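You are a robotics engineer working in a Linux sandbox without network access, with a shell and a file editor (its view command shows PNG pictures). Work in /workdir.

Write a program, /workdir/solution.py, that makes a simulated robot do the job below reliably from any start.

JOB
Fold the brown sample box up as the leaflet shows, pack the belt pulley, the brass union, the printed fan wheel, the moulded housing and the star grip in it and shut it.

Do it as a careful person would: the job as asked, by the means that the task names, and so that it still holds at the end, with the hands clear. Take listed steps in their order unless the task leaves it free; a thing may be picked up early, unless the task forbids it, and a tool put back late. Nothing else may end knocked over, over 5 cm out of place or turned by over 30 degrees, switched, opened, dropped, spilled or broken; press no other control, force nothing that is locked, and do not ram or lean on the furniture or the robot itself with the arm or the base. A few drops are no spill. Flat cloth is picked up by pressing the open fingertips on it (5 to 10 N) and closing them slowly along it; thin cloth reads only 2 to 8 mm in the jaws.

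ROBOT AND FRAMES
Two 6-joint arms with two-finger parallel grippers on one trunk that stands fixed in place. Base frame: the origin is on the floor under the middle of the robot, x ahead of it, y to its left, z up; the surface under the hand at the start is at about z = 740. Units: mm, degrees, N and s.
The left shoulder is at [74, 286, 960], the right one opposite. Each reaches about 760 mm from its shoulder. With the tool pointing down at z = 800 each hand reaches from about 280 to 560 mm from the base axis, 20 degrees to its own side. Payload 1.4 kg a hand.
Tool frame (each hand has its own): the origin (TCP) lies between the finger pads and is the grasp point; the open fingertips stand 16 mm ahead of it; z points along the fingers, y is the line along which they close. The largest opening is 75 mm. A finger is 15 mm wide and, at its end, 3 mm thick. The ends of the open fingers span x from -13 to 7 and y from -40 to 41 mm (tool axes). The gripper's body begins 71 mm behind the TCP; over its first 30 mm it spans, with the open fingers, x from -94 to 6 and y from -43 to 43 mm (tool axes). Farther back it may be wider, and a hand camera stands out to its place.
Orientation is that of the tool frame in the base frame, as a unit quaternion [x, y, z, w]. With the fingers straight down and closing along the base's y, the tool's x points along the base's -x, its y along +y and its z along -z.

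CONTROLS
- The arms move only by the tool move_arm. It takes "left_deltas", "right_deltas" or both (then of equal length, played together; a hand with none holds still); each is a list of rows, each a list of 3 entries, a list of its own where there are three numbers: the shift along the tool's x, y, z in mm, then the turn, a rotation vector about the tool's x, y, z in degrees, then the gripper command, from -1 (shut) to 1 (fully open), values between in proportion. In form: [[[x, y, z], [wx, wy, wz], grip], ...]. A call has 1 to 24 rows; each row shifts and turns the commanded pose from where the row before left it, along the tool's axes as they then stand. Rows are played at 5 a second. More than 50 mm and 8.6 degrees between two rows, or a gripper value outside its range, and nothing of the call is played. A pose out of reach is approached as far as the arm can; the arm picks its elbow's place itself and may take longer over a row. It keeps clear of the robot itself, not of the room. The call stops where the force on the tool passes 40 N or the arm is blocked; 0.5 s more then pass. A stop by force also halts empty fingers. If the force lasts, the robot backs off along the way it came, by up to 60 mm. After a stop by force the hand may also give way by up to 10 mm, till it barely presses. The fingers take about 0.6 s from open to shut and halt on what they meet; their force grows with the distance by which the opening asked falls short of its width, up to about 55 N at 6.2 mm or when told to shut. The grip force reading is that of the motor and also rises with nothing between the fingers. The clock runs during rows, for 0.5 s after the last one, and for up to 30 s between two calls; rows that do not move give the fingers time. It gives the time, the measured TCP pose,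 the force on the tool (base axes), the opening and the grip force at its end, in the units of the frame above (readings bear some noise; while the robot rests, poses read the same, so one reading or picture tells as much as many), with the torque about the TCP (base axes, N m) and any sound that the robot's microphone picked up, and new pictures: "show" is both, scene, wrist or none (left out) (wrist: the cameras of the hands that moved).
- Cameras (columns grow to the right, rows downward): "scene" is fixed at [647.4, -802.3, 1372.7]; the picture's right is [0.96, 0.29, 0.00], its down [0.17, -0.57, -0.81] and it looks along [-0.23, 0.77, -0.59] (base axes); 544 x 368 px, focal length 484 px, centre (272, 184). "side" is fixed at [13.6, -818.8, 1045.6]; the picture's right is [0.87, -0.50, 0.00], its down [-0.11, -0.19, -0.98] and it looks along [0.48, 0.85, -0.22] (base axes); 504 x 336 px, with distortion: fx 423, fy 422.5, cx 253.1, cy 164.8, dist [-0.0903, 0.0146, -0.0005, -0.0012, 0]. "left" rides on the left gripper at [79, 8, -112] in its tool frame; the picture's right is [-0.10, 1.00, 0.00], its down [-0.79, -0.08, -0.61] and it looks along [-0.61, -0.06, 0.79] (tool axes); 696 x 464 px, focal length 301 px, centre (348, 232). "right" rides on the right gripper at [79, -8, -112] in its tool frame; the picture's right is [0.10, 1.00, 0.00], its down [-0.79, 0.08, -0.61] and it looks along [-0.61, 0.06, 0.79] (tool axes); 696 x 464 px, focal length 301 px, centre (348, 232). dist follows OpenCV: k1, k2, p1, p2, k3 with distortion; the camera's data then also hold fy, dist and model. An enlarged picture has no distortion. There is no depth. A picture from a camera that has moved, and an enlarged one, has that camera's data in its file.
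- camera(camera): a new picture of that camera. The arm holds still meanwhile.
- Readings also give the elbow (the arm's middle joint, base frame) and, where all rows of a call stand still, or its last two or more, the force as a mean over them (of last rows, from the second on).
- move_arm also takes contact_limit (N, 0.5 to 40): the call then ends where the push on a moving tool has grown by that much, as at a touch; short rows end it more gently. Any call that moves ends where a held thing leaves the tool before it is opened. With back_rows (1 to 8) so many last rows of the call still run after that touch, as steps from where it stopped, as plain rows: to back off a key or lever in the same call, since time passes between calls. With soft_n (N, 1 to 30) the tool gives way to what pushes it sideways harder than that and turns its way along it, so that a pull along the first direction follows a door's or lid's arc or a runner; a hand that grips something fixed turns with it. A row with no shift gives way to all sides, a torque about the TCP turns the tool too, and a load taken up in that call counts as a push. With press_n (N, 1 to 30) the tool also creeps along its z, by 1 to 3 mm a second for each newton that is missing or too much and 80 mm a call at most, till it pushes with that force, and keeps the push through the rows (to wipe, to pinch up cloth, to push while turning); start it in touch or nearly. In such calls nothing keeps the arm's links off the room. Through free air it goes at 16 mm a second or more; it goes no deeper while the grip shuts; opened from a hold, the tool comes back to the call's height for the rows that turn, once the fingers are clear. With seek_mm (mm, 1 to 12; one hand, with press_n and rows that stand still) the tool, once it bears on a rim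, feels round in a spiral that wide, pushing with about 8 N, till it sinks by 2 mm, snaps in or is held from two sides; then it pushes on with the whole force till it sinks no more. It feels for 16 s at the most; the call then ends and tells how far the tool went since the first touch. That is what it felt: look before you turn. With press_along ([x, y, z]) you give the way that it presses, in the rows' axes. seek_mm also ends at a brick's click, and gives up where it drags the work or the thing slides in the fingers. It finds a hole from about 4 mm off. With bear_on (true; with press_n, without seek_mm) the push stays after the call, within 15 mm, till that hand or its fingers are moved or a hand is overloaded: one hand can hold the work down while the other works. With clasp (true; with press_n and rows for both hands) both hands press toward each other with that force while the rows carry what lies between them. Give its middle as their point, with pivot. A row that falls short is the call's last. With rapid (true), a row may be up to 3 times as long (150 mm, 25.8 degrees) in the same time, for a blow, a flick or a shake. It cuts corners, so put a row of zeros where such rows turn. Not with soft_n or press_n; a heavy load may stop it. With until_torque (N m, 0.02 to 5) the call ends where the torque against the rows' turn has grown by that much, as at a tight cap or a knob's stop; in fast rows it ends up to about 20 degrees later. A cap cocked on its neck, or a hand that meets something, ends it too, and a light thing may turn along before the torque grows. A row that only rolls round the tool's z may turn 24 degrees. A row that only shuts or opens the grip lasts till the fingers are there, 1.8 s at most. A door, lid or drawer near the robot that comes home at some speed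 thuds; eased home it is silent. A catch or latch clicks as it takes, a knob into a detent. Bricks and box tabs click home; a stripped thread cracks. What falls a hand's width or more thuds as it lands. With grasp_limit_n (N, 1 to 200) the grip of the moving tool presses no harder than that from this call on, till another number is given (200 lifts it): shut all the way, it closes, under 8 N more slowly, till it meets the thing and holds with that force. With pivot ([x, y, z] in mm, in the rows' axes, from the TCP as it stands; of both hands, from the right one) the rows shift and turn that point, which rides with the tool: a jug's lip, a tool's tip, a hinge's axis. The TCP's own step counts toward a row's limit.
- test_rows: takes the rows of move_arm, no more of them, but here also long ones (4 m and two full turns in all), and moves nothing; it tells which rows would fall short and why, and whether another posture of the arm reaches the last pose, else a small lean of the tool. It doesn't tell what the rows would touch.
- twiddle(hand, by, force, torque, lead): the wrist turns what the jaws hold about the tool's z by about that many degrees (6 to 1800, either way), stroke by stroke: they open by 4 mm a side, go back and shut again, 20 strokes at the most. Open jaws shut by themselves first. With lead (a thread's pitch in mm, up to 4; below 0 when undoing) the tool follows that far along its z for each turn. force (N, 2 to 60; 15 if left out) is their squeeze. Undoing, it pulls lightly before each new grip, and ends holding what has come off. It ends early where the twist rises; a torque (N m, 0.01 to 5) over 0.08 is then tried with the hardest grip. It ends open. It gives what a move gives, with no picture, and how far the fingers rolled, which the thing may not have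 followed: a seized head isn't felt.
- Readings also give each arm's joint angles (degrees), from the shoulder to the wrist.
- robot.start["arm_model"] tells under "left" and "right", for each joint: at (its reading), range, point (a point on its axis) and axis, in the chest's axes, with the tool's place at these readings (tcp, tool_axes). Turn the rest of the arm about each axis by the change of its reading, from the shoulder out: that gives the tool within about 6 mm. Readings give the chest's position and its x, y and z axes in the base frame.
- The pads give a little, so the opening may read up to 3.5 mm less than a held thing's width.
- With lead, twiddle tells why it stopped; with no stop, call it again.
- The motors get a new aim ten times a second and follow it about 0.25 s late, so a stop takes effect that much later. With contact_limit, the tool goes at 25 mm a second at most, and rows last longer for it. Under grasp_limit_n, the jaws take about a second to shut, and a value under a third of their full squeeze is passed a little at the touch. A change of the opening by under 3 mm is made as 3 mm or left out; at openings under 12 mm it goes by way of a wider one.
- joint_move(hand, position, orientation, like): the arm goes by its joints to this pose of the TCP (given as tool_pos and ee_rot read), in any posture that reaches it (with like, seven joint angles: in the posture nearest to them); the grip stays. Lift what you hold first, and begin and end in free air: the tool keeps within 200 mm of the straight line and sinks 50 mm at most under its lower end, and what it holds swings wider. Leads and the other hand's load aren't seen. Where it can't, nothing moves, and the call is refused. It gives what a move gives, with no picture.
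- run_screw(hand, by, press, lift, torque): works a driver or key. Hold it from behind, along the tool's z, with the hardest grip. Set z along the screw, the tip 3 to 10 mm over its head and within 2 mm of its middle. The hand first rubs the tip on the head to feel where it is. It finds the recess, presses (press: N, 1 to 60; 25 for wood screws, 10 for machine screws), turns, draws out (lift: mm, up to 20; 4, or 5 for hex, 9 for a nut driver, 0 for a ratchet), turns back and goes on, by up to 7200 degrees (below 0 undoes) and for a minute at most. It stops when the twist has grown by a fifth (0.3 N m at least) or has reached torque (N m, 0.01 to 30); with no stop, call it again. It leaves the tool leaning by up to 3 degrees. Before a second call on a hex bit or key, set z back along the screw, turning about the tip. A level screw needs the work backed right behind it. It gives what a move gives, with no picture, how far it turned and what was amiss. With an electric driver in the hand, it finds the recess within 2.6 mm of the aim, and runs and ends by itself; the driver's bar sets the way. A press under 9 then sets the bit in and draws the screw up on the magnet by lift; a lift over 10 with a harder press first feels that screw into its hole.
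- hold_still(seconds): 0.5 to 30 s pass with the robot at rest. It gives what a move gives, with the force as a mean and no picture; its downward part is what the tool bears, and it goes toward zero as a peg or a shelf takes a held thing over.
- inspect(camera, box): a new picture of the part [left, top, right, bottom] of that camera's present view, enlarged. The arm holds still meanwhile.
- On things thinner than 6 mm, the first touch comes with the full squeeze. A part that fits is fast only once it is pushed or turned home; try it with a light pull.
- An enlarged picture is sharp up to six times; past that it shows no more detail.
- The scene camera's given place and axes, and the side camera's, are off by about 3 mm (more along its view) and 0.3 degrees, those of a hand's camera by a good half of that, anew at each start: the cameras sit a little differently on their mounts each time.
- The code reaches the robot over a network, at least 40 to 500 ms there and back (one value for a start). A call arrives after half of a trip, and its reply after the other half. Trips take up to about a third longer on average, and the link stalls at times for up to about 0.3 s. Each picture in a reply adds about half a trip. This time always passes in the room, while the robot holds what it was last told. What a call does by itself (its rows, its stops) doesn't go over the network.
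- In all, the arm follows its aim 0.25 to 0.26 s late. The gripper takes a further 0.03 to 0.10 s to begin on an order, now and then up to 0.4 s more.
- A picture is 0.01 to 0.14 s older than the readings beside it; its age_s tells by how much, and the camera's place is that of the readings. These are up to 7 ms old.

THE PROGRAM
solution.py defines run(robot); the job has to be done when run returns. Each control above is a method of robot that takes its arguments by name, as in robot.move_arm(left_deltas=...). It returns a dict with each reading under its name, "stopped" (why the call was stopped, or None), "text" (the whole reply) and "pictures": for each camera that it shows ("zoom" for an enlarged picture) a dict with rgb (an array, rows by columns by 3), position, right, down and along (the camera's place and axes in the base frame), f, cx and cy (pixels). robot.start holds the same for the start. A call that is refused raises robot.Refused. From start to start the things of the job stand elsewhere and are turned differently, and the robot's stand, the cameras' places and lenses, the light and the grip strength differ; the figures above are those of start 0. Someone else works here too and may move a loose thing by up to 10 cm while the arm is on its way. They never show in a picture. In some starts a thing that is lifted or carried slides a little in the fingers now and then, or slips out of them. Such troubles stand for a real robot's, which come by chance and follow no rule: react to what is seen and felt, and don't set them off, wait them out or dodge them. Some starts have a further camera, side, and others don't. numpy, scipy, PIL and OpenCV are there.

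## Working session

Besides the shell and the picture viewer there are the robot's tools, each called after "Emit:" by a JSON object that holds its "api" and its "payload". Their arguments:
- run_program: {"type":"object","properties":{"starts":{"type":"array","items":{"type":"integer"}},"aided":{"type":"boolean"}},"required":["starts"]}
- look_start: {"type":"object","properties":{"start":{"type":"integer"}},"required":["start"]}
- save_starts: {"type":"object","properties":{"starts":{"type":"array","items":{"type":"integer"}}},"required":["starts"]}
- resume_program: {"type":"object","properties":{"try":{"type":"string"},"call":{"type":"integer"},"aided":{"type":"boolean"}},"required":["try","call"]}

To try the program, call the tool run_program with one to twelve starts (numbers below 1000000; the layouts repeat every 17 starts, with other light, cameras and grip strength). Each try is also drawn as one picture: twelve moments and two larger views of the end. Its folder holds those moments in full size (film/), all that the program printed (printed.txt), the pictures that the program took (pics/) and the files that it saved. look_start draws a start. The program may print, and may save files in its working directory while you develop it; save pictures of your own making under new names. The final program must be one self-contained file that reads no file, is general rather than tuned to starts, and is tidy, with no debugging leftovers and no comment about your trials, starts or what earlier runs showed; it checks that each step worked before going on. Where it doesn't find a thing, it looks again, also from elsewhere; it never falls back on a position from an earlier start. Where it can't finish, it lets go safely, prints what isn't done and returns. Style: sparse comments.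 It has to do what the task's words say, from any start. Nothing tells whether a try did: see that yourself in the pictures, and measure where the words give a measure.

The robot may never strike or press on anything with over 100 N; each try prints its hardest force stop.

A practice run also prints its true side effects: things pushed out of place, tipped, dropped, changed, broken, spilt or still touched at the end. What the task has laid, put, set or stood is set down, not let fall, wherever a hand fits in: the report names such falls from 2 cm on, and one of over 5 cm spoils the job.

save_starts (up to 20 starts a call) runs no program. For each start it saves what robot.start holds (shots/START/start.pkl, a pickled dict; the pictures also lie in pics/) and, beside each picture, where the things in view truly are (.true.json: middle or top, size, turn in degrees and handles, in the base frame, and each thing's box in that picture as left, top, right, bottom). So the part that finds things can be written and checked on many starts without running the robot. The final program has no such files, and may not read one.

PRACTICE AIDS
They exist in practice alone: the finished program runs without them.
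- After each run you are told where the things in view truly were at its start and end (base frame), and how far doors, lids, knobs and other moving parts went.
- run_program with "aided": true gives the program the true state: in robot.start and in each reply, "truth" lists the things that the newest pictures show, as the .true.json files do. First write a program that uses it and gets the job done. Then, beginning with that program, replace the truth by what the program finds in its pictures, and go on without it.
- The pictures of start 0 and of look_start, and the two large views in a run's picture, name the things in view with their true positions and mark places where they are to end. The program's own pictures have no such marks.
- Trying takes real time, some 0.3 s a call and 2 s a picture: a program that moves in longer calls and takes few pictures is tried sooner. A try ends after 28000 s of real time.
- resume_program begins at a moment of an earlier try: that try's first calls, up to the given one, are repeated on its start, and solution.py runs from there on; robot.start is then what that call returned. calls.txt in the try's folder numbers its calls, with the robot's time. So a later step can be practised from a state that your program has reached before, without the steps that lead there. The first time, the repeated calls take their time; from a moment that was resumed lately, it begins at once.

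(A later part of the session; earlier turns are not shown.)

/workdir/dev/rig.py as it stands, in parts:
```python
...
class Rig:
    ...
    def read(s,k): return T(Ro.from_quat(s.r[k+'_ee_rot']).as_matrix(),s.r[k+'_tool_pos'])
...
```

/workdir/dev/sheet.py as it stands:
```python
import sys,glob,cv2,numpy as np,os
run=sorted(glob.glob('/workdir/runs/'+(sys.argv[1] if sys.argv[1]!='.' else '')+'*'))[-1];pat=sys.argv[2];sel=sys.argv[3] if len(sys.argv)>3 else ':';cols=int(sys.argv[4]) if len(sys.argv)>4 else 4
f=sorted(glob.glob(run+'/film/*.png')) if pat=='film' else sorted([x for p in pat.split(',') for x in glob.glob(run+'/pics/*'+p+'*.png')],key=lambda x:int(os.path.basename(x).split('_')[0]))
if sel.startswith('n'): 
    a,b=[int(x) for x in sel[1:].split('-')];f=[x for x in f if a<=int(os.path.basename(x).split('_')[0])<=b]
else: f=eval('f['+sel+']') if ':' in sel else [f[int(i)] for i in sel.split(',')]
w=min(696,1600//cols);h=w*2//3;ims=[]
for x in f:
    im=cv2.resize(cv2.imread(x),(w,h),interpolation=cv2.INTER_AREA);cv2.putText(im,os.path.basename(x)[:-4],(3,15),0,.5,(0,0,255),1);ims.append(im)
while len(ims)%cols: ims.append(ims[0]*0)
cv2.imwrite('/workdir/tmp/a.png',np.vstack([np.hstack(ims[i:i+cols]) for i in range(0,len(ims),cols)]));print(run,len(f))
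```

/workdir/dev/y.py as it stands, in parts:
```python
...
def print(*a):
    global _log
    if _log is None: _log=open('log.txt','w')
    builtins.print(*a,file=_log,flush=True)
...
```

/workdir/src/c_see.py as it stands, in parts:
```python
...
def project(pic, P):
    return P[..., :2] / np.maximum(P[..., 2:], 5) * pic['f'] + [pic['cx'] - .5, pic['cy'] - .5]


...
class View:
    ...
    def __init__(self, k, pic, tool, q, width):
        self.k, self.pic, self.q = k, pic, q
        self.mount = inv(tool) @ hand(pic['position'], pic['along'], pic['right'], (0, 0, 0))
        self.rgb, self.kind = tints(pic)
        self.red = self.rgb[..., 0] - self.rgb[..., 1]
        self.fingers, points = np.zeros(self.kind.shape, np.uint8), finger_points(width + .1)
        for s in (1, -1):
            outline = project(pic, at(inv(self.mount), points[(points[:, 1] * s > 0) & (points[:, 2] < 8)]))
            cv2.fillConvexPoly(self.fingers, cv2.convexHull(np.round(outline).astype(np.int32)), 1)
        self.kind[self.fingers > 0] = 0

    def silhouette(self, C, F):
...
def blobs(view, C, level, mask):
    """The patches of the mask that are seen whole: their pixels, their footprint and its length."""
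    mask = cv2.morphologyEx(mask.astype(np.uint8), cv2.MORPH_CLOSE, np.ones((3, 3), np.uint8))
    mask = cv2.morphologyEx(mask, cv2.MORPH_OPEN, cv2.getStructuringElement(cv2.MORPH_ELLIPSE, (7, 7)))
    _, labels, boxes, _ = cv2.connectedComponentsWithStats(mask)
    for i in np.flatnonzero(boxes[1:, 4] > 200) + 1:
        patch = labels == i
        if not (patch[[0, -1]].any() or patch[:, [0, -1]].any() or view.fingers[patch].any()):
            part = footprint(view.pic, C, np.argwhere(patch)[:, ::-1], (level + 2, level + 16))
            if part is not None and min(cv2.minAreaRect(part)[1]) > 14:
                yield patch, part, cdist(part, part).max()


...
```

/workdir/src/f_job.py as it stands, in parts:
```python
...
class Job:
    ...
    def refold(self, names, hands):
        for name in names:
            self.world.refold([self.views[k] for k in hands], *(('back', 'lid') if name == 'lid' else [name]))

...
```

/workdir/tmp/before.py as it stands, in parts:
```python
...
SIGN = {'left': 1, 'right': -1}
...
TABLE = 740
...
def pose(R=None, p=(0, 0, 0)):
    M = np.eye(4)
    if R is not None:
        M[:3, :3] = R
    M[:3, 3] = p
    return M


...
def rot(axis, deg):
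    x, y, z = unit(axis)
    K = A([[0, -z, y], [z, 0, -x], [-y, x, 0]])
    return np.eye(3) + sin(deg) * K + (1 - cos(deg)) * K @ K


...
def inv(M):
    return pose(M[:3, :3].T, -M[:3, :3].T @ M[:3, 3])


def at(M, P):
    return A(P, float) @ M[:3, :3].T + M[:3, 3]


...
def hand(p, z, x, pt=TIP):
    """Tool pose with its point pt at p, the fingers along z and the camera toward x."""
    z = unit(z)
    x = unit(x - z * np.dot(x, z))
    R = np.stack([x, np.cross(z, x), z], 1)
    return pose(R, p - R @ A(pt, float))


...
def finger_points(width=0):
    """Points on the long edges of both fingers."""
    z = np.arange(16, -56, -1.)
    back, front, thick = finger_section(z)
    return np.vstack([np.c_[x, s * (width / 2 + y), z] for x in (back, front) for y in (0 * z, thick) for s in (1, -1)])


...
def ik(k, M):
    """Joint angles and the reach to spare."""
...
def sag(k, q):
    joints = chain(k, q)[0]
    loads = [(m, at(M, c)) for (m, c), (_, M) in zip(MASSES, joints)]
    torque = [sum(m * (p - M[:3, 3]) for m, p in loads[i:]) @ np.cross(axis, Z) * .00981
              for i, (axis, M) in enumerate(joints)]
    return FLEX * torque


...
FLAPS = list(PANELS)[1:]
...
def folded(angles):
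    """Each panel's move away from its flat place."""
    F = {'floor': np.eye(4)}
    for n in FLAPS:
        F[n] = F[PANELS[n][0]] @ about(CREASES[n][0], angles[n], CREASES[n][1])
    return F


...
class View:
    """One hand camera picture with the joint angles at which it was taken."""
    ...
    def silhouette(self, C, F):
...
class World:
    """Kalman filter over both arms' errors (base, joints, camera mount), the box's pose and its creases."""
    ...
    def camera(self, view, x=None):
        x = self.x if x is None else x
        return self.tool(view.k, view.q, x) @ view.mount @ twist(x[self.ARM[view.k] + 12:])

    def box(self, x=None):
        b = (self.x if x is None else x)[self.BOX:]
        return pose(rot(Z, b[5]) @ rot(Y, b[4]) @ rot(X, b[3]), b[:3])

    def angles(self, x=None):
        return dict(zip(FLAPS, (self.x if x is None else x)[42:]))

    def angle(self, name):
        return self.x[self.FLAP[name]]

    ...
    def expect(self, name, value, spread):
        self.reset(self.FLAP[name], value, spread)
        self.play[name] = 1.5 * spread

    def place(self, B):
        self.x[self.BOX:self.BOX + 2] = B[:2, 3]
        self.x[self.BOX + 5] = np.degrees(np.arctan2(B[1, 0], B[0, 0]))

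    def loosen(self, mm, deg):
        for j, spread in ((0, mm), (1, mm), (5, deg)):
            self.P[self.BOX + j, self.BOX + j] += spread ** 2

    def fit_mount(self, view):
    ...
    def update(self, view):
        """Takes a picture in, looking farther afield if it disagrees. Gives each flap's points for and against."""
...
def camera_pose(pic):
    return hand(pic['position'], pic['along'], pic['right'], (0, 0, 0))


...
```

View /workdir/tmp/a.png

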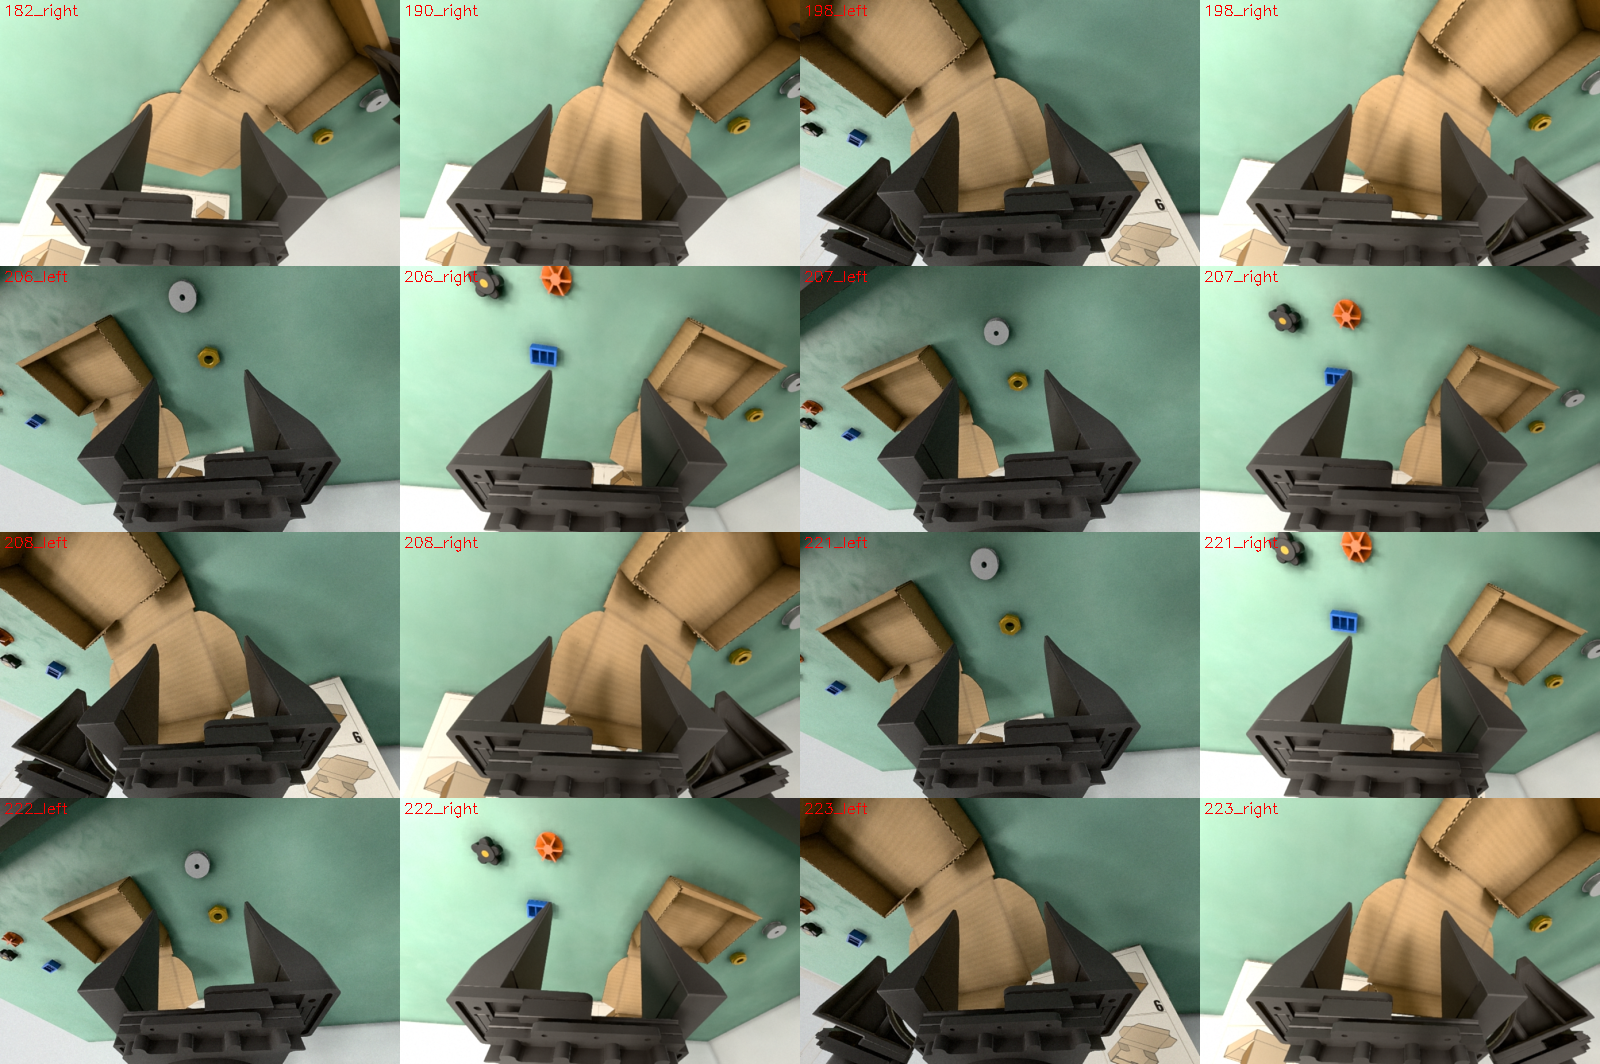

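```bash
cd /workdir && python3 - <<'EOF'
import cv2,numpy as np
d='runs/091_start3415/'
a=[cv2.imread(d+'pics/'+n+'.png') for n in ('198_left','198_right')]
f=cv2.imread(d+'film/11_572s.png');g=cv2.imread(d+'film/10_482s.png');print(f.shape)
b=[cv2.resize(x[100:260,180:420],(696,464),interpolation=cv2.INTER_CUBIC) for x in (g,f)]
cv2.imwrite('tmp/a.png',np.vstack([np.hstack(a),np.hstack(b)]))
EOF
```

```text
(400, 640, 3)
```

View /workdir/tmp/a.png

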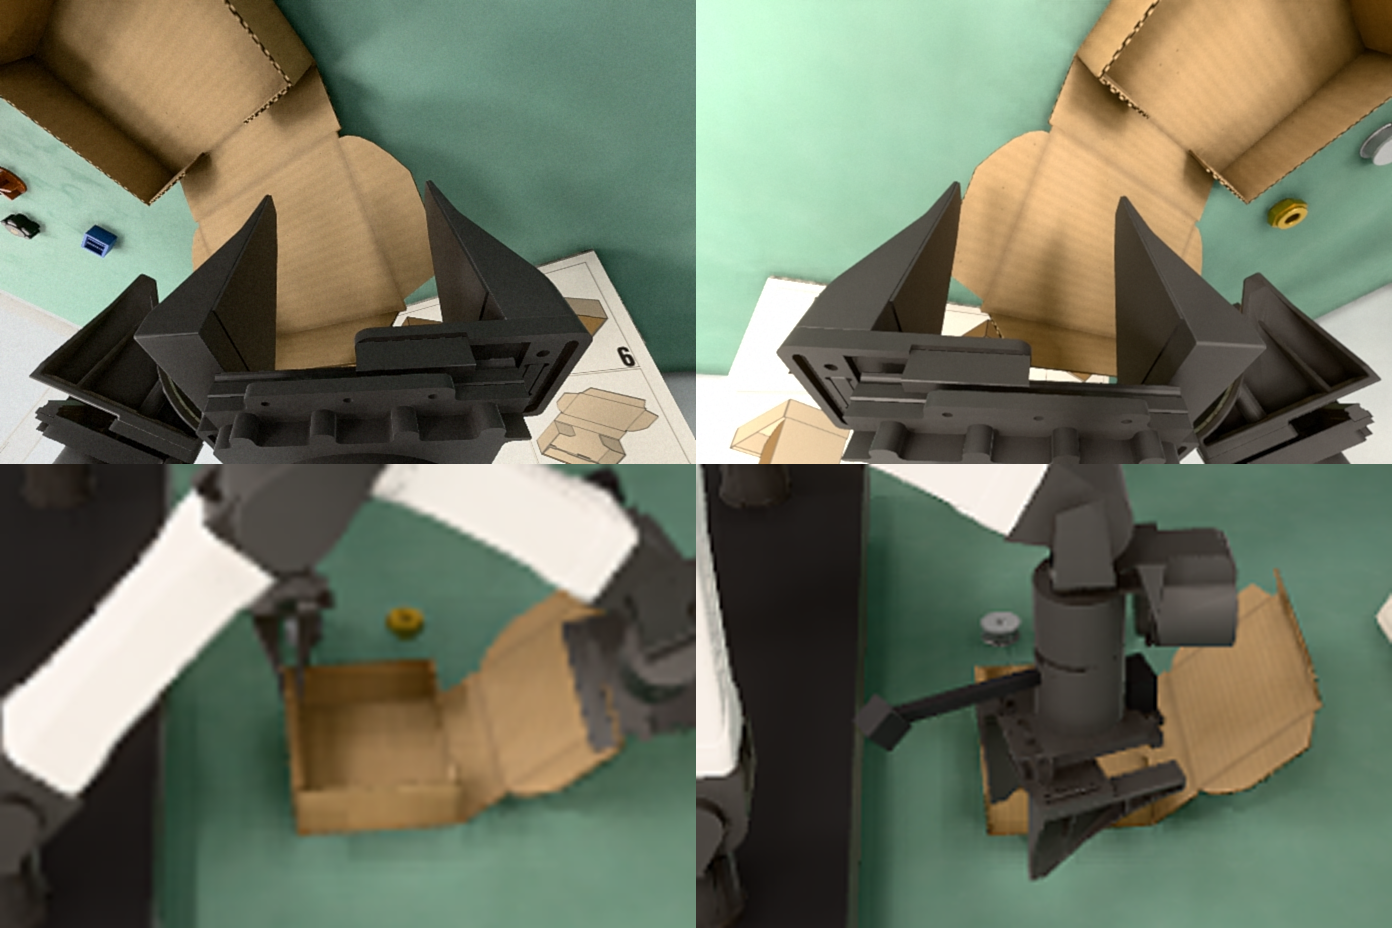

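```bash
cd /workdir && cat > tmp/off.py <<'EOF'
import glob,pickle,json,numpy as np
src=''.join(open(f).read() for f in sorted(glob.glob('/workdir/src/[a-y]*.py')))
src=''.join(l for l in src.splitlines(True) if not l.rstrip().endswith('#D'))
exec(src)
np.set_printoptions(precision=1,suppress=True,linewidth=200)
def load(run,name):
    d=sorted(glob.glob(f'/workdir/runs/{run}*'))[-1]+'/pics/'+name
    p=json.load(open(d+'.json'));p['rgb']=cv2.imread(d+'.png')[...,::-1].copy();return p
def mount(run,k):
    s=SIGN[k]
    return hand([79,8*s,-112],[-.61,-.06*s,.79],[-.1*s,1,0],(0,0,0))
def view(run,name,width=75):
    k=name.split('_')[1];p=load(run,name);T=camera_pose(p)@inv(mount(run,k));q=ik(k,T)[0]
    return View(k,p,T,q+sag(k,q),width)
EOF
cat > tmp/q2.py <<'EOF'
exec(open('/workdir/tmp/off.py').read())
run='091_start3415'
w=World(TABLE);w.place(pose(rot(Z,-3),(437,-69,0)));
w.place(pose(rot(Z,26),(355,-99,0)))
names=sorted(set(x.split('/')[-1][:-4] for x in glob.glob(f'/workdir/runs/{run}/pics/*.png')))
for n in names:
    if 2<=int(n[:3])<=12 and n[4:] in SIGN:
        v=view(run,n);w.fit_mount(v);print(n,w.update(v).sum(1),end=' ')
print()
w.place(pose(None,(332,-12,0)));w.loosen(4,2)
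for n in FLAPS: w.expect(n,{'back':38,'lid':2,'tuck':69,'top':85,'inner':94,'left wing':1,'right wing':1}.get(n,89.5),{'tuck':4,'back':4}.get(n,1))
V=[view(run,'198_'+k) for k in SIGN]
for v in V: print(w.update(v).sum(1),w.angle('tuck'),w.angle('back'))
def covers(V,name,f=lambda v:v.kind):
    return [(a,int(sum((f(v)*v.silhouette(inv(w.camera(v))@w.box(),folded({**w.angles(),name:a}))).sum() for v in V))) for a in range(0,109,12)]
def white(v):
    rgb=v.rgb;m=rgb.mean(2);return v.kind-((np.ptp(rgb,axis=2)<.2*m)&(m>150)&(v.kind==0)&(v.fingers==0))
c=covers(V,'tuck');print([(a,x-c[6][1]) for a,x in c])
c=covers(V,'tuck',white);print([(a,x-c[6][1]) for a,x in c])
ims=[]
for v in V:
    k=white(v);im=np.dstack([(k<0)*255,(k==0)*80,(k>0)*255]).astype(np.uint8)
    for a,col in ((0,(0,255,255)),(69,(255,255,255))):
        m=v.silhouette(inv(w.camera(v))@w.box(),folded({**w.angles(),'tuck':a}));cv2.drawContours(im,cv2.findContours(m,0,2)[0],-1,col,1)
    ims.append(im)
cv2.imwrite('/workdir/tmp/a.png',np.hstack(ims))
EOF
python3 tmp/q2.py
```

```text
002_left [283   0] 002_right [236   0] 003_left [210   0] 003_right [270   0] 005_left [250   0] 005_right [241   0] 008_left [164   0] 008_right [149   2] 009_left [245   0] 009_right [260   0] 011_left [186   0] 012_left [244   1] 
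[93 16] 69.0 37.58326849050737
[98 11] 69.0 37.49030171139732
[(0, 1374), (12, 1428), (24, 1464), (36, 1378), (48, 1242), (60, 1052), (72, 0), (84, -1976), (96, -4392), (108, -6463)]
[(0, 885), (12, 789), (24, 835), (36, 760), (48, 646), (60, 852), (72, 0), (84, -1976), (96, -4392), (108, -6463)]
```

View /workdir/tmp/a.png

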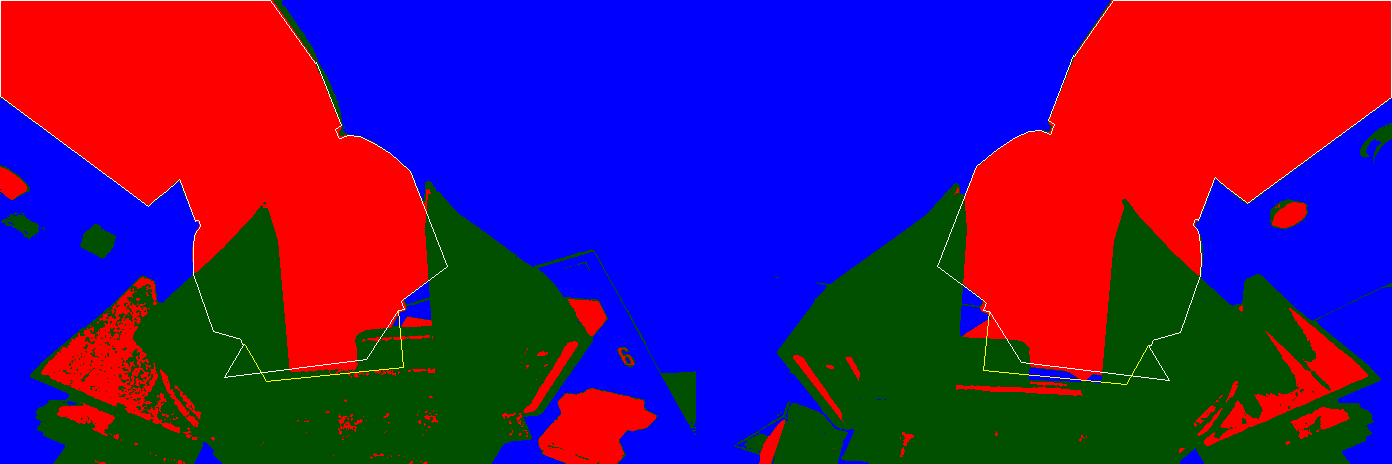

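```bash
cd /workdir && cat > dev/probe.py <<'EOF'
import numpy as np
def run(robot):
    r=robot.start
    for k in ('left','right'): print(k,r[k+'_tool_pos'],r[k+'_ee_rot'],r[k+'_ft_force'],r[k+'_width'])
    for c in ('scene','side','left'):
        try: r=robot.camera(camera=c)
        except Exception as e: print(c,e);continue
        p=r['pictures'][c]
        if c!='left':
            P=np.array([320,30,780])-p['position'];u,v,z=[P@np.array(p[n]) for n in('right','down','along')]
            u,v,h=u/z*p['f']+p['cx'],v/z*p['f']+p['cy'],110*p['f']/z
            robot.inspect(camera=c,box=[int(x) for x in(max(0,u-1.5*h),max(0,v-h),u+1.5*h,v+h)])
        print(c,[(t['name'][17:] or 'box',t.get('now',(t.get('centre'),t.get('yaw'),t.get('tilt')))) for t in r['truth'] if t['name'].startswith('brown') and any(x in t['name']+'$' for x in('box$','lid','back wall','side'))])
EOF
cp dev/probe.py solution.py
```

```text
(no output)
```

Emit:
{"api": "resume_program", "payload": {"try": "091_start3417", "call": 298, "aided": true}}

```text
start 3417: the program ran to its end; ended at 857 s after 5 calls; force stops 0; side effects: return box left side is still touched; picture: runs/092_start3417/film.png
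truly, at the start (base frame, mm): brown sample box middle [437.0, -69.0, 741.0], turned -60.0 degrees; belt pulley middle [407.0, 176.0, 748.0], turned -90.0 degrees; brown sample box inside top [439.0, -69.0, 743.0], turned -60.0 degrees; brass union middle [494.0, 211.0, 749.0], turned 12.0 degrees; printed fan wheel middle [370.0, -285.0, 749.0], turned -102.0 degrees; moulded housing middle [478.0, -262.0, 748.0], turned 70.0 degrees; star grip middle [419.0, -346.0, 749.0], turned -110.0 degrees; brown sample box left side middle [380.0, 30.0, 741.0], turned to 0.0 degrees (shut 90.0, open 0.0); brown sample box left front ear middle [299.0, -17.0, 741.0], turned to -0.0 degrees (shut 90.0, open 0.0); brown sample box left back ear middle [460.0, 75.0, 741.0], turned to 0.0 degrees (shut 90.0, open 0.0); brown sample box inner wall middle [313.0, -140.0, 741.0], turned to 0.0 degrees (shut 90.0, open 0.0); brown sample box right front ear middle [412.0, -215.0, 741.0], turned to -0.0 degrees (shut 90.0, open 0.0); brown sample box wall top middle [335.0, -128.0, 741.0], turned to -0.0 degrees (shut 90.0, open 0.0); brown sample box front wall middle [357.0, -115.0, 741.0], turned to -0.0 degrees (shut 90.0, open 0.0); brown sample box left lid wing middle [543.0, 111.0, 741.0], turned to 0.0 degrees (shut 90.0, open 0.0); brown sample box back wall middle [517.0, -24.0, 741.0], turned to -0.0 degrees (shut 90.0, open 0.0)
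truly, at the end (base frame, mm): brown sample box middle [342.0, 3.0, 741.0], turned -87.0 degrees; belt pulley middle [314.0, 48.0, 751.0], turned 142.0 degrees; brown sample box inside top [343.0, 3.0, 743.0], turned -87.0 degrees; brass union middle [371.0, 33.0, 752.0], turned -147.0 degrees; printed fan wheel middle [319.0, -49.0, 752.0], turned 86.0 degrees; moulded housing middle [375.0, -26.0, 751.0], turned -87.0 degrees; star grip middle [331.0, 1.0, 752.0], turned -34.0 degrees; brown sample box left side middle [337.0, 95.0, 764.0], turned to 89.5 degrees (shut 90.0, open 0.0); brown sample box right lid wing middle [497.0, -79.0, 819.0], turned to 81.2 degrees (shut 90.0, open 0.0); brown sample box lid middle [500.0, 11.0, 804.0], turned to -0.7 degrees (shut 90.0, open 0.0); brown sample box left front ear middle [273.0, 63.0, 764.0], turned to 89.6 degrees (shut 90.0, open 0.0); brown sample box lid flap middle [550.0, 13.0, 858.0], turned to 64.6 degrees (shut 90.0, open 0.0); brown sample box left back ear middle [404.0, 73.0, 764.0], turned to 89.3 degrees (shut 90.0, open 0.0); brown sample box wall top middle [276.0, 0.0, 787.0], turned to 84.9 degrees (shut 90.0, open 0.0); brown sample box inner wall middle [280.0, 0.0, 765.0], turned to 94.2 degrees (shut 90.0, open 0.0); brown sample box front wall middle [272.0, 0.0, 764.0], turned to 89.4 degrees (shut 90.0, open 0.0)
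truly, parts that move: brown sample box left side turns from 90 (shut) to 0 (open) degrees: 0 at the start, -0.1 to 134.6 on the way, 89.5 at the end; brown sample box left front ear turns from 90 (shut) to 0 (open) degrees: -0 at the start, -0.9 to 119.2 on the way, 89.6 at the end; brown sample box left back ear turns from 90 (shut) to 0 (open) degrees: 0 at the start, -0.9 to 172 on the way, 89.3 at the end; brown sample box inner wall turns from 90 (shut) to 0 (open) degrees: 0 at the start, 0 to 109.4 on the way, 94.2 at the end; brown sample box right front ear turns from 90 (shut) to 0 (open) degrees: -0 at the start, -3.5 to 113.9 on the way, 89.6 at the end; brown sample box wall top turns from 90 (shut) to 0 (open) degrees: -0 at the start, -0 to 96.2 on the way, 84.9 at the end; brown sample box front wall turns from 90 (shut) to 0 (open) degrees: -0 at the start, -0.1 to 90.7 on the way, 89.4 at the end; brown sample box left lid wing turns from 90 (shut) to 0 (open) degrees: 0 at the start, 0 to 109.8 on the way, 61.2 at the end
left [307.8, 104.8, 793.8] [0.011, 0.857, -0.512, -0.057] [-1.2, 0.4, 14.2] 0.0
right [523.8, -37.9, 817.0] [-0.284, 0.812, 0.403, 0.313] [-3.7, -1.7, 1.0] 75.0
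scene [('box', ([342.0, 3.0, 741.0], -87.0, 0)), ('inside', (None, -87.0, None)), ('left side', 89.5), ('right lid wing', 81.2), ('lid', -0.7), ('lid flap', 64.6)]
side [('box', ([342.0, 3.0, 741.0], -87.0, 0)), ('inside', (None, -87.0, None)), ('left side', 89.5), ('right lid wing', 81.2), ('lid', -0.7), ('lid flap', 64.6)]
left [('box', ([342.0, 3.0, 741.0], -87.0, 0)), ('inside', (None, -87.0, None)), ('left side', 89.5), ('right lid wing', 81.2), ('lid', -0.7), ('lid flap', 64.6)]
```

```bash
cd /workdir; ls runs/092_start3417/pics | grep png | tr '\n' ' '; python3 dev/sheet.py 092_start3417 zoom,left -4: 2; sed -n 196,250p runs/091_start3417/calls.txt | awk '{printf "%s:%s:%s ", $1,$2,substr($4,1,4)}'
```

```text
352_scene.png 353_zoom.png 354_side.png 355_zoom.png 356_left.png /workdir/runs/092_start3417 3
196:572.8:move 197:576.4:move 198:577.3:move 199:578.2:join 200:579.1:move 201:580.0:join 202:582.8:move 203:584.7:move 204:587.5:move 205:591.6:move 206:595.5:move 207:597.4:move 208:598.9:move 209:601.4:move 210:604.2:move 211:605.9:move 212:608.4:move 213:609.9:move 214:611.4:move 215:612.9:move 216:616.6:move 217:620.0:move 218:621.1:move 219:623.6:move 220:625.3:move 221:626.8:move 222:628.4:move 223:630.9:move 224:632.0:move 225:634.5:move 226:636.2:move 227:637.7:move 228:639.2:move 229:641.8:move 230:642.9:move 231:645.4:move 232:647.1:move 233:648.6:move 234:650.1:move 235:652.6:move 236:657.6:move 237:662.4:move 238:665.1:move 239:666.8:move 240:670.6:move 241:673.9:move 242:675.9:move 243:679.8:move 244:683.1:move 245:685.6:move 246:691.2:move 247:692.1:move 248:694.6:move 249:696.7:move 250:699.5:move 
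```

View /workdir/tmp/a.png

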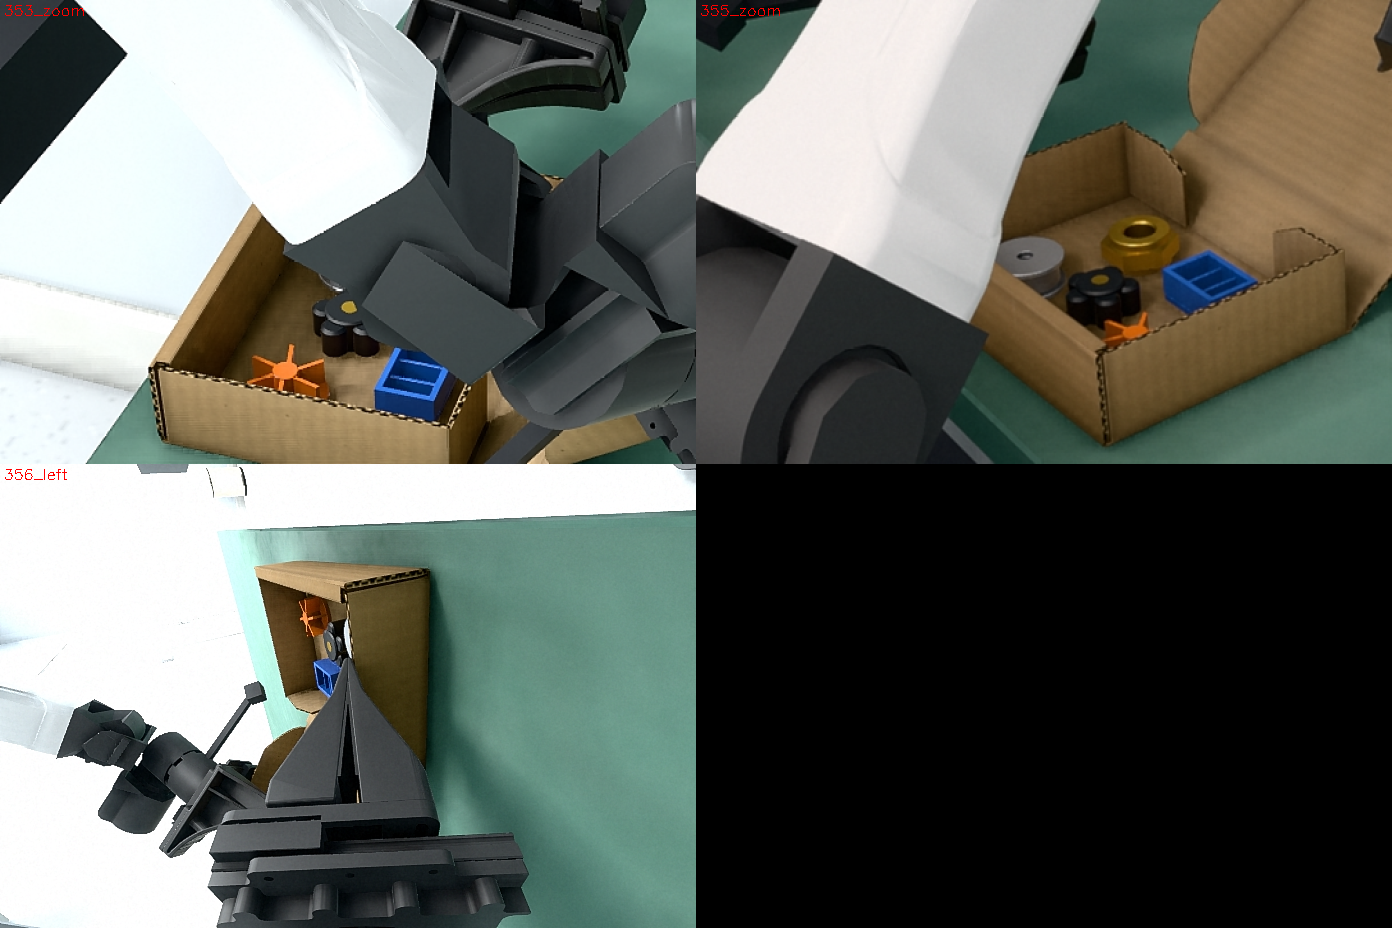

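```bash
cd /workdir && sed -n 160,198p runs/091_start3417/calls.txt | awk '{printf "%s:%s:%s ", $1,$2,substr($4,1,4)}'; python3 - <<'EOF'
import cv2,numpy as np
d='/workdir/runs/091_start3417/'
a=[cv2.imread(d+'pics/'+n+'.png') for n in ('240_left','240_right','287_left','287_right')]
g=cv2.imread(d+'film/07_650s.png')
a=[cv2.resize(x,(600,400),interpolation=cv2.INTER_AREA) for x in a]
cv2.imwrite('/workdir/tmp/a.png',np.vstack([np.hstack(a[:2]),np.hstack(a[2:]),np.hstack([cv2.resize(g[80:280,130:430],(600,400),interpolation=cv2.INTER_CUBIC),a[0]*0])]))
EOF
for r in runs/090_*; do echo $r; sed -n '/# wings/,/# pack/p' $r/log.txt | grep -E "lead|flat |seen|FAILED|rest" | cut -c1-110; done | head -120
```

```text
160:489.3:move 161:494.6:move 162:498.5:move 163:500.4:move 164:501.9:move 165:505.3:move 166:508.0:move 167:509.1:move 168:511.6:move 169:513.1:move 170:514.6:move 171:516.1:move 172:519.9:move 173:523.2:move 174:524.3:move 175:526.9:move 176:528.4:move 177:529.9:move 178:531.6:move 179:534.1:move 180:535.2:move 181:537.7:move 182:539.2:move 183:540.7:move 184:542.2:move 185:544.8:move 186:545.9:move 187:548.4:move 188:550.1:move 189:551.6:move 190:553.1:move 191:555.6:move 192:560.6:move 193:565.4:move 194:567.7:move 195:569.4:move 196:572.8:move 197:576.4:move 198:577.3:move runs/090_start3400
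175 lead 10 -11 0 | 185 59 13 | F 2 -5 -4 w 22 | dB 18 -5 1 35 | 160.5 79.7
176 flat | 187 57 11 | F -2 -2 -14 w 21 | dB 18 -5 1 35 | 172.0 79.8
182 lead 2 15 0 | 188 -61 13 | F -0 7 -4 w 22 | dB 18 -5 -0 35 | 172.0 157.4
183 flat | 188 -59 12 | F 2 3 -15 w 22 | dB 18 -5 -0 35 | 172.0 172.0
186 rest | dB -2 -6 -0 0 | 83.8 80.2 36.4 -0.2 65.5
187 seen 82 80 | dB 0 -3 -0 0 | 83.8 80.2
runs/090_start3401
174 lead 8 5 0 | 186 55 19 | F 9 -6 -6 w 22 | dB 7 -1 1 34 | 146.1 79.8
175 flat | 187 52 12 | F -1 -1 -15 w 22 | dB 7 -1 1 34 | 172.0 79.7
181 lead 11 12 0 | 185 -62 14 | F 2 6 -6 w 22 | dB 7 -2 0 34 | 172.0 153.7
182 flat | 186 -60 10 | F 3 4 -15 w 22 | dB 7 -2 0 34 | 172.0 172.0
185 rest | dB -6 3 0 0 | 83.8 79.8 35.5 -0.4 64.5
186 seen 82 77 | dB -5 2 0 0 | 83.8 79.8
runs/090_start3402
190 lead 2 -27 0 | 187 74 9 | F -1 -8 -3 w 22 | dB 20 -6 -1 34 | 77.3 80.9
191 flat | 187 73 6 | F 2 -5 -15 w 22 | dB 20 -7 -1 34 | 73.7 80.7
197 lead 2 43 0 | 187 -81 11 | F 12 12 -6 w 22 | dB 15 -5 -1 33 | 76.6 81.2
203 lead 1 14 0 | 186 -64 14 | F 3 7 -4 w 23 | dB 6 10 -6 32 | 75.5 153.2
204 flat | 187 -62 10 | F -1 2 -15 w 22 | dB 6 10 -6 32 | 75.2 172.0
207 rest | dB -14 -7 -2 0 | 45.3 80.2 37.4 0.1 64.3
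209 seen 48 82 | dB 6 -2 -0 0 | 45.3 80.2
FAILED 209 the card has sprung back ['check']
228 lead -5 -5 0 | 190 59 21 | F 2 -6 -3 w 22 | dB 18 -6 -0 34 | 136.2 80.4
229 flat | 191 53 11 | F 0 -1 -13 w 22 | dB 18 -6 -0 34 | 172.0 80.5
235 lead 10 -52 0 | 185 -56 13 | F 4 1 -1 w 22 | dB 16 -4 -1 33 | 172.0 91.6
241 lead 10 -50 0 | 185 -57 15 | F 2 0 -2 w 22 | dB 16 -4 -1 33 | 172.0 93.0
247 lead 11 -52 0 | 183 -57 16 | F 3 1 -1 w 22 | dB 16 -4 -1 33 | 172.0 94.2
249 flat | 186 -79 9 | F -1 5 -16 w 22 | dB 16 -5 -1 33 | 172.0 116.6
253 rest | dB -6 3 -1 0 | 83.8 79.2 32.8 -1.3 64.2
254 seen 81 77 | dB 6 -3 -1 0 | 83.8 79.2
runs/090_start3403
180 lead -4 -4 0 | 189 58 20 | F 1 -5 -4 w 22 | dB 18 -4 0 34 | 141.3 79.7
181 flat | 190 54 11 | F 2 -2 -13 w 21 | dB 18 -4 0 34 | 172.0 79.6
187 lead 7 17 0 | 186 -64 13 | F 4 8 -4 w 23 | dB 18 -4 0 34 | 172.0 154.1
188 flat | 187 -61 10 | F -1 2 -15 w 22 | dB 18 -4 0 34 | 172.0 172.0
191 rest | dB 1 -2 -1 0 | 83.7 79.9 34.2 -0.4 64.3
192 seen 82 76 | dB 4 -2 -0 0 | 83.7 79.9
runs/090_start3404
163 lead -5 -8 0 | 190 59 18 | F -1 -4 -3 w 23 | dB 11 5 0 34 | 147.7 79.6
164 flat | 191 56 12 | F -1 -1 -15 w 22 | dB 11 5 0 34 | 172.0 79.9
170 lead 14 5 0 | 184 -60 14 | F 3 6 -4 w 22 | dB 11 4 0 34 | 172.0 153.3
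171 flat | 185 -58 10 | F 2 3 -14 w 22 | dB 11 4 0 34 | 172.0 172.0
174 rest | dB -5 5 2 0 | 83.7 80.8 34.3 0.7 64.4
175 seen 81 78 | dB -2 5 1 0 | 83.7 80.8
runs/090_start3405
181 lead 1 -3 0 | 188 59 20 | F 2 -5 -5 w 22 | dB 33 3 -0 34 | 140.3 79.7
182 flat | 189 53 10 | F -1 -2 -14 w 22 | dB 33 3 -0 34 | 172.0 79.7
188 lead -0 10 0 | 189 -62 14 | F 2 6 -3 w 22 | dB 32 3 -0 34 | 172.0 148.3
189 flat | 190 -58 8 | F 3 4 -14 w 22 | dB 32 3 -0 34 | 172.0 172.0
192 rest | dB 18 3 1 0 | 83.8 80.6 36.1 -0.0 65.0
193 seen 82 78 | dB 19 3 0 0 | 83.8 80.6
runs/090_start3406
176 lead 2 -3 0 | 187 59 19 | F 0 -5 -3 w 23 | dB 9 -5 0 35 | 144.2 80.1
177 flat | 189 55 12 | F -2 -2 -14 w 22 | dB 9 -5 0 35 | 172.0 80.0
183 lead 9 10 0 | 186 -62 14 | F 2 7 -5 w 22 | dB 9 -5 0 35 | 172.0 155.8
184 flat | 186 -60 11 | F -1 3 -15 w 21 | dB 9 -5 0 35 | 172.0 172.0
187 rest | dB -5 -2 -1 0 | 83.8 80.4 35.5 -0.5 66.1
188 seen 81 77 | dB -5 -2 -0 0 | 83.8 80.4
runs/090_start3407
163 lead 3 -3 0 | 187 57 17 | F -7 -3 -5 w 22 | dB 7 8 1 34 | 152.3 80.1
164 flat | 187 55 13 | F 2 -4 -16 w 21 | dB 7 8 1 34 | 172.0 80.0
170 lead 14 17 0 | 184 -63 11 | F 3 7 -3 w 23 | dB 7 7 1 34 | 172.0 160.9
171 flat | 186 -61 10 | F 1 2 -14 w 22 | dB 7 7 1 34 | 172.0 172.0
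174 rest | dB -7 8 1 0 | 83.7 80.1 34.9 -0.5 64.2
175 seen 81 77 | dB -6 9 1 0 | 83.7 80.1
runs/090_start3408
171 lead 0 -3 0 | 188 56 18 | F 13 -8 -5 w 22 | dB 28 1 -0 34 | 143.8 80.1
172 flat | 189 51 11 | F -3 -1 -13 w 22 | dB 28 1 -0 34 | 172.0 80.0
178 lead 6 11 0 | 187 -62 13 | F 13 9 -4 w 22 | dB 27 1 -0 34 | 172.0 153.9
179 flat | 188 -59 8 | F 7 6 -14 w 22 | dB 27 1 -0 34 | 172.0 172.0
182 rest | dB 11 6 1 0 | 83.8 80.4 35.7 -0.0 64.8
183 seen 82 77 | dB 13 3 0 0 | 83.8 80.4
runs/090_start3409
171 lead 2 -11 0 | 186 52 15 | F 6 -7 -2 w 22 | dB 23 4 0 34 | 165.2 79.1
172 flat | 186 44 13 | F -1 -1 -15 w 22 | dB 23 4 0 34 | 172.0 79.1
178 lead 2 6 0 | 188 -59 18 | F -3 4 -4 w 23 | dB 23 4 0 34 | 172.0 142.1
179 flat | 189 -54 9 | F 2 3 -14 w 22 | dB 23 4 0 34 | 172.0 172.0
182 rest | dB 9 3 0 0 | 83.8 80.0 35.9 -0.3 65.0
183 seen 81 77 | dB 8 1 -0 0 | 83.8 80.0
runs/090_start3410
185 lead -1 -6 0 | 189 60 19 | F -0 -5 -4 w 22 | dB -1 2 -1 34 | 144.6 80.2
186 flat | 189 56 12 | F 2 -3 -14 w 22 | dB -1 2 -1 34 | 172.0 79.9
192 lead -1 13 0 | 190 -61 15 | F 1 6 -4 w 22 | dB -0 1 -1 34 | 172.0 153.8
193 flat | 190 -60 12 | F 2 3 -15 w 22 | dB -0 1 -1 34 | 172.0 172.0
196 rest | dB -22 -2 0 0 | 83.8 80.2 35.8 -0.0 65.6
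197 seen 82 78 | dB -12 1 -0 0 | 83.8 80.2
runs/090_start3411
171 lead -4 -11 0 | 190 61 16 | F -2 -6 -4 w 22 | dB 28 -3 1 35 | 151.4 79.3
172 flat | 191 57 9 | F 1 -3 -13 w 22 | dB 28 -3 1 35 | 172.0 78.7
178 lead 1 7 0 | 188 -59 17 | F 3 6 -3 w 22 | dB 27 -4 1 35 | 172.0 149.6
179 flat | 189 -56 11 | F 1 3 -15 w 22 | dB 27 -4 1 35 | 172.0 172.0
182 rest | dB 14 -4 -0 0 | 83.8 80.0 36.1 -0.4 65.7
183 seen 80 77 | dB 13 -2 -0 0 | 83.8 80.0
```

View /workdir/tmp/a.png

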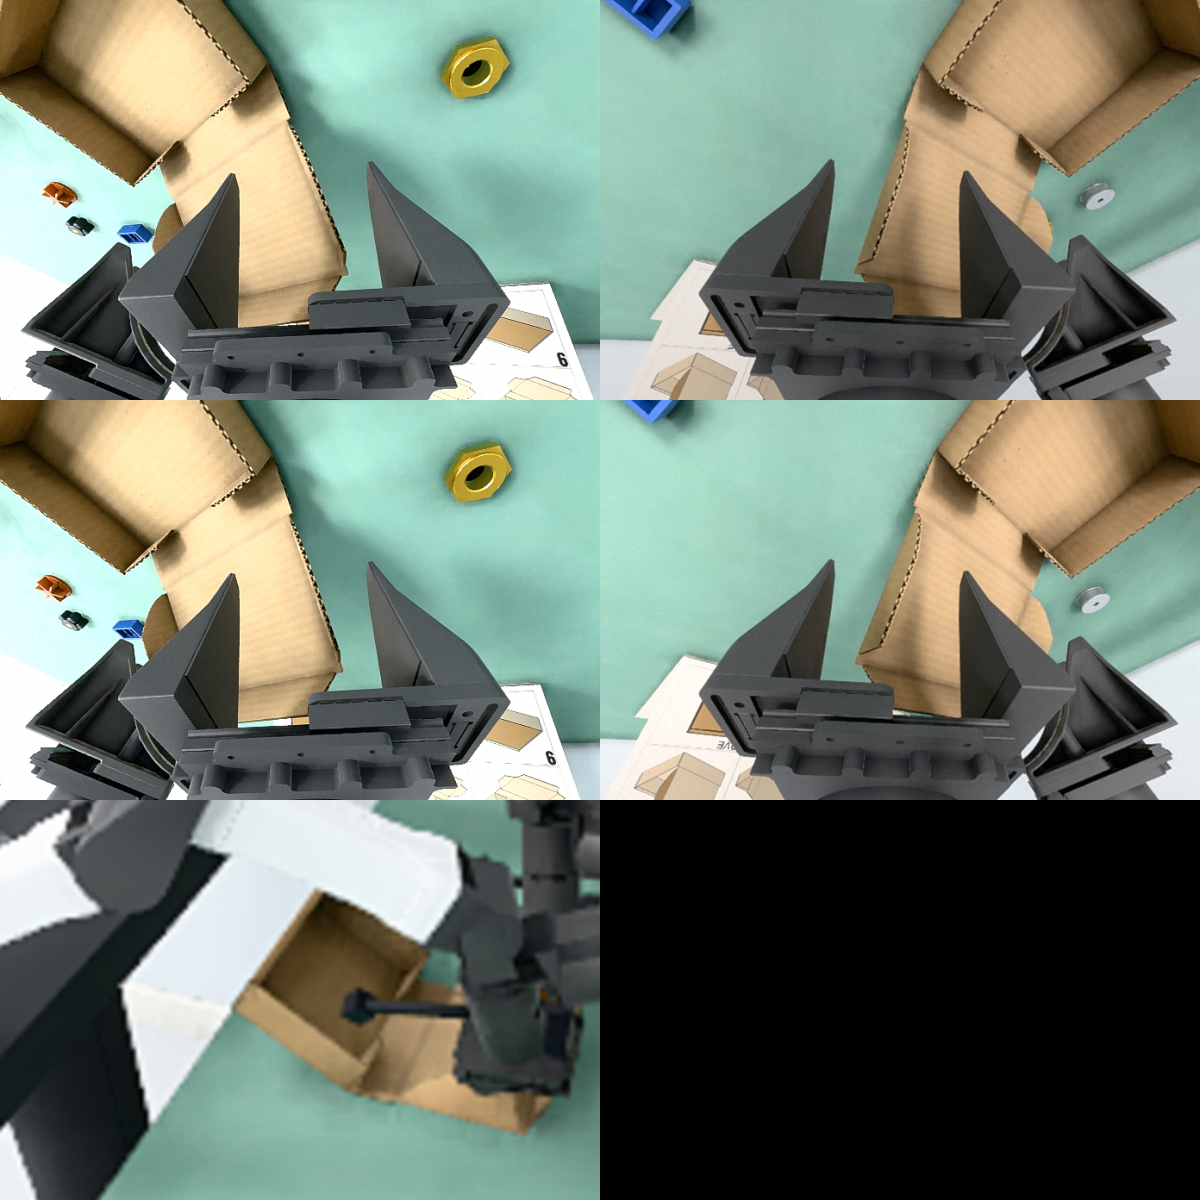

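```bash
cd /workdir && python3 - <<'EOF'
def sub(f,a,b):
    s=open(f).read();assert s.count(a)==1,(f,a,s.count(a));open(f,'w').write(s.replace(a,b))
J,C='src/f_job.py','src/c_see.py'
sub(C,"""        self.fingers, points = np.zeros(self.kind.shape, np.uint8), finger_points(width + .1)
        for s in (1, -1):
            outline = project(pic, at(inv(self.mount), points[(points[:, 1] * s > 0) & (points[:, 2] < 8)]))
            cv2.fillConvexPoly(self.fingers, cv2.convexHull(np.round(outline).astype(np.int32)), 1)
        self.kind[self.fingers > 0] = 0
""","""        self.gripper, points = np.zeros(self.kind.shape, np.uint8), finger_points(width + .1)
        body = list(itertools.product((-94, 6), (-43, 43), (-66, -95)))
        for solid in [body] + [points[(points[:, 1] * s > 0) & (points[:, 2] < 8)] for s in (1, -1)]:
            outline = project(pic, at(inv(self.mount), solid))
            cv2.fillConvexPoly(self.gripper, cv2.convexHull(np.round(outline).astype(np.int32)), 1)
        self.kind[self.gripper > 0] = 0
""")
sub(C,"view.fingers[patch]","view.gripper[patch]")
sub(J,"""        for name in names:
            self.world.refold(""","""        \"\"\"Seen from the hands, the tuck has much the same outline at any angle: it is checked by the grip alone.\"\"\"
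        for name in [n for n in names if n != 'tuck']:
            self.world.refold(""")
EOF
cat > tmp/q3.py <<'EOF'
exec(open('/workdir/tmp/off.py').read())
ims=[]
for n in ('198_left','198_right'):
    v=view('091_start3415',n);im=v.pic['rgb'][...,::-1].copy();cv2.drawContours(im,cv2.findContours(v.gripper,0,2)[0],-1,(0,0,255),1);ims.append(im)
cv2.imwrite('/workdir/tmp/a.png',np.hstack(ims))
EOF
python3 tmp/q3.py; grep -n "fingers" src/*.py dev/*.py | grep "view.fingers\|self.fingers"
```

```text
(no output)
```

View /workdir/tmp/a.png

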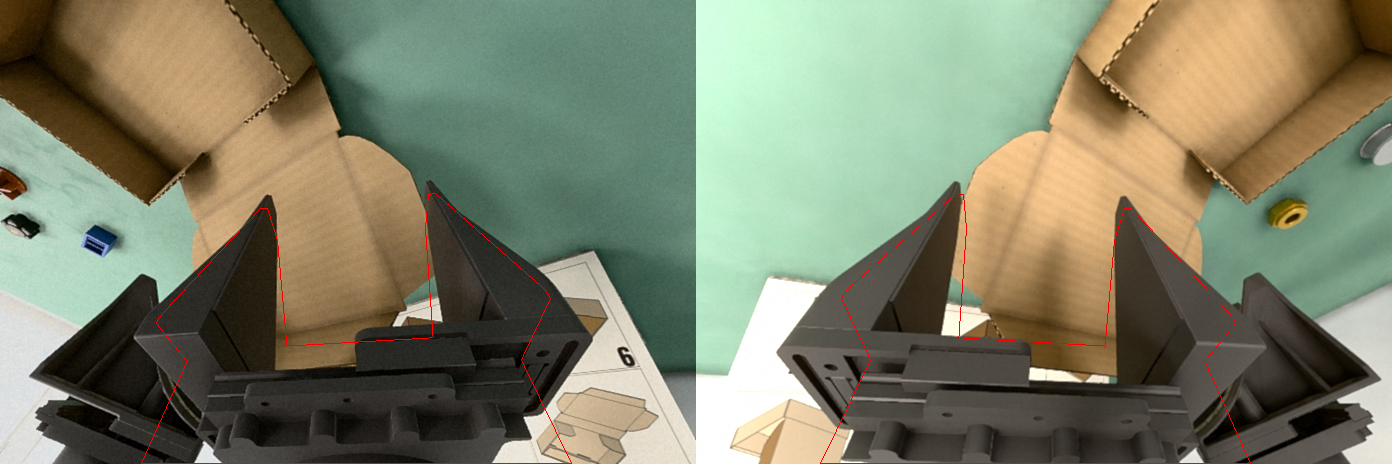

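```bash
cd /workdir && cat > dev/tw.py <<'EOF'
ZOOM=False
HOOKS['wings']=lambda j: globals().update(ZOOM=True,TRACE=['left wing','right wing'])
EOF
dev/b until=wings add=dev/tw.py && python3 dev/fake.py 13 2>&1 | tail -3
```

```text
layout 13 sim time 485
   right side CLASH 46 box left 4
   wings CLASH 150 box left 2
```

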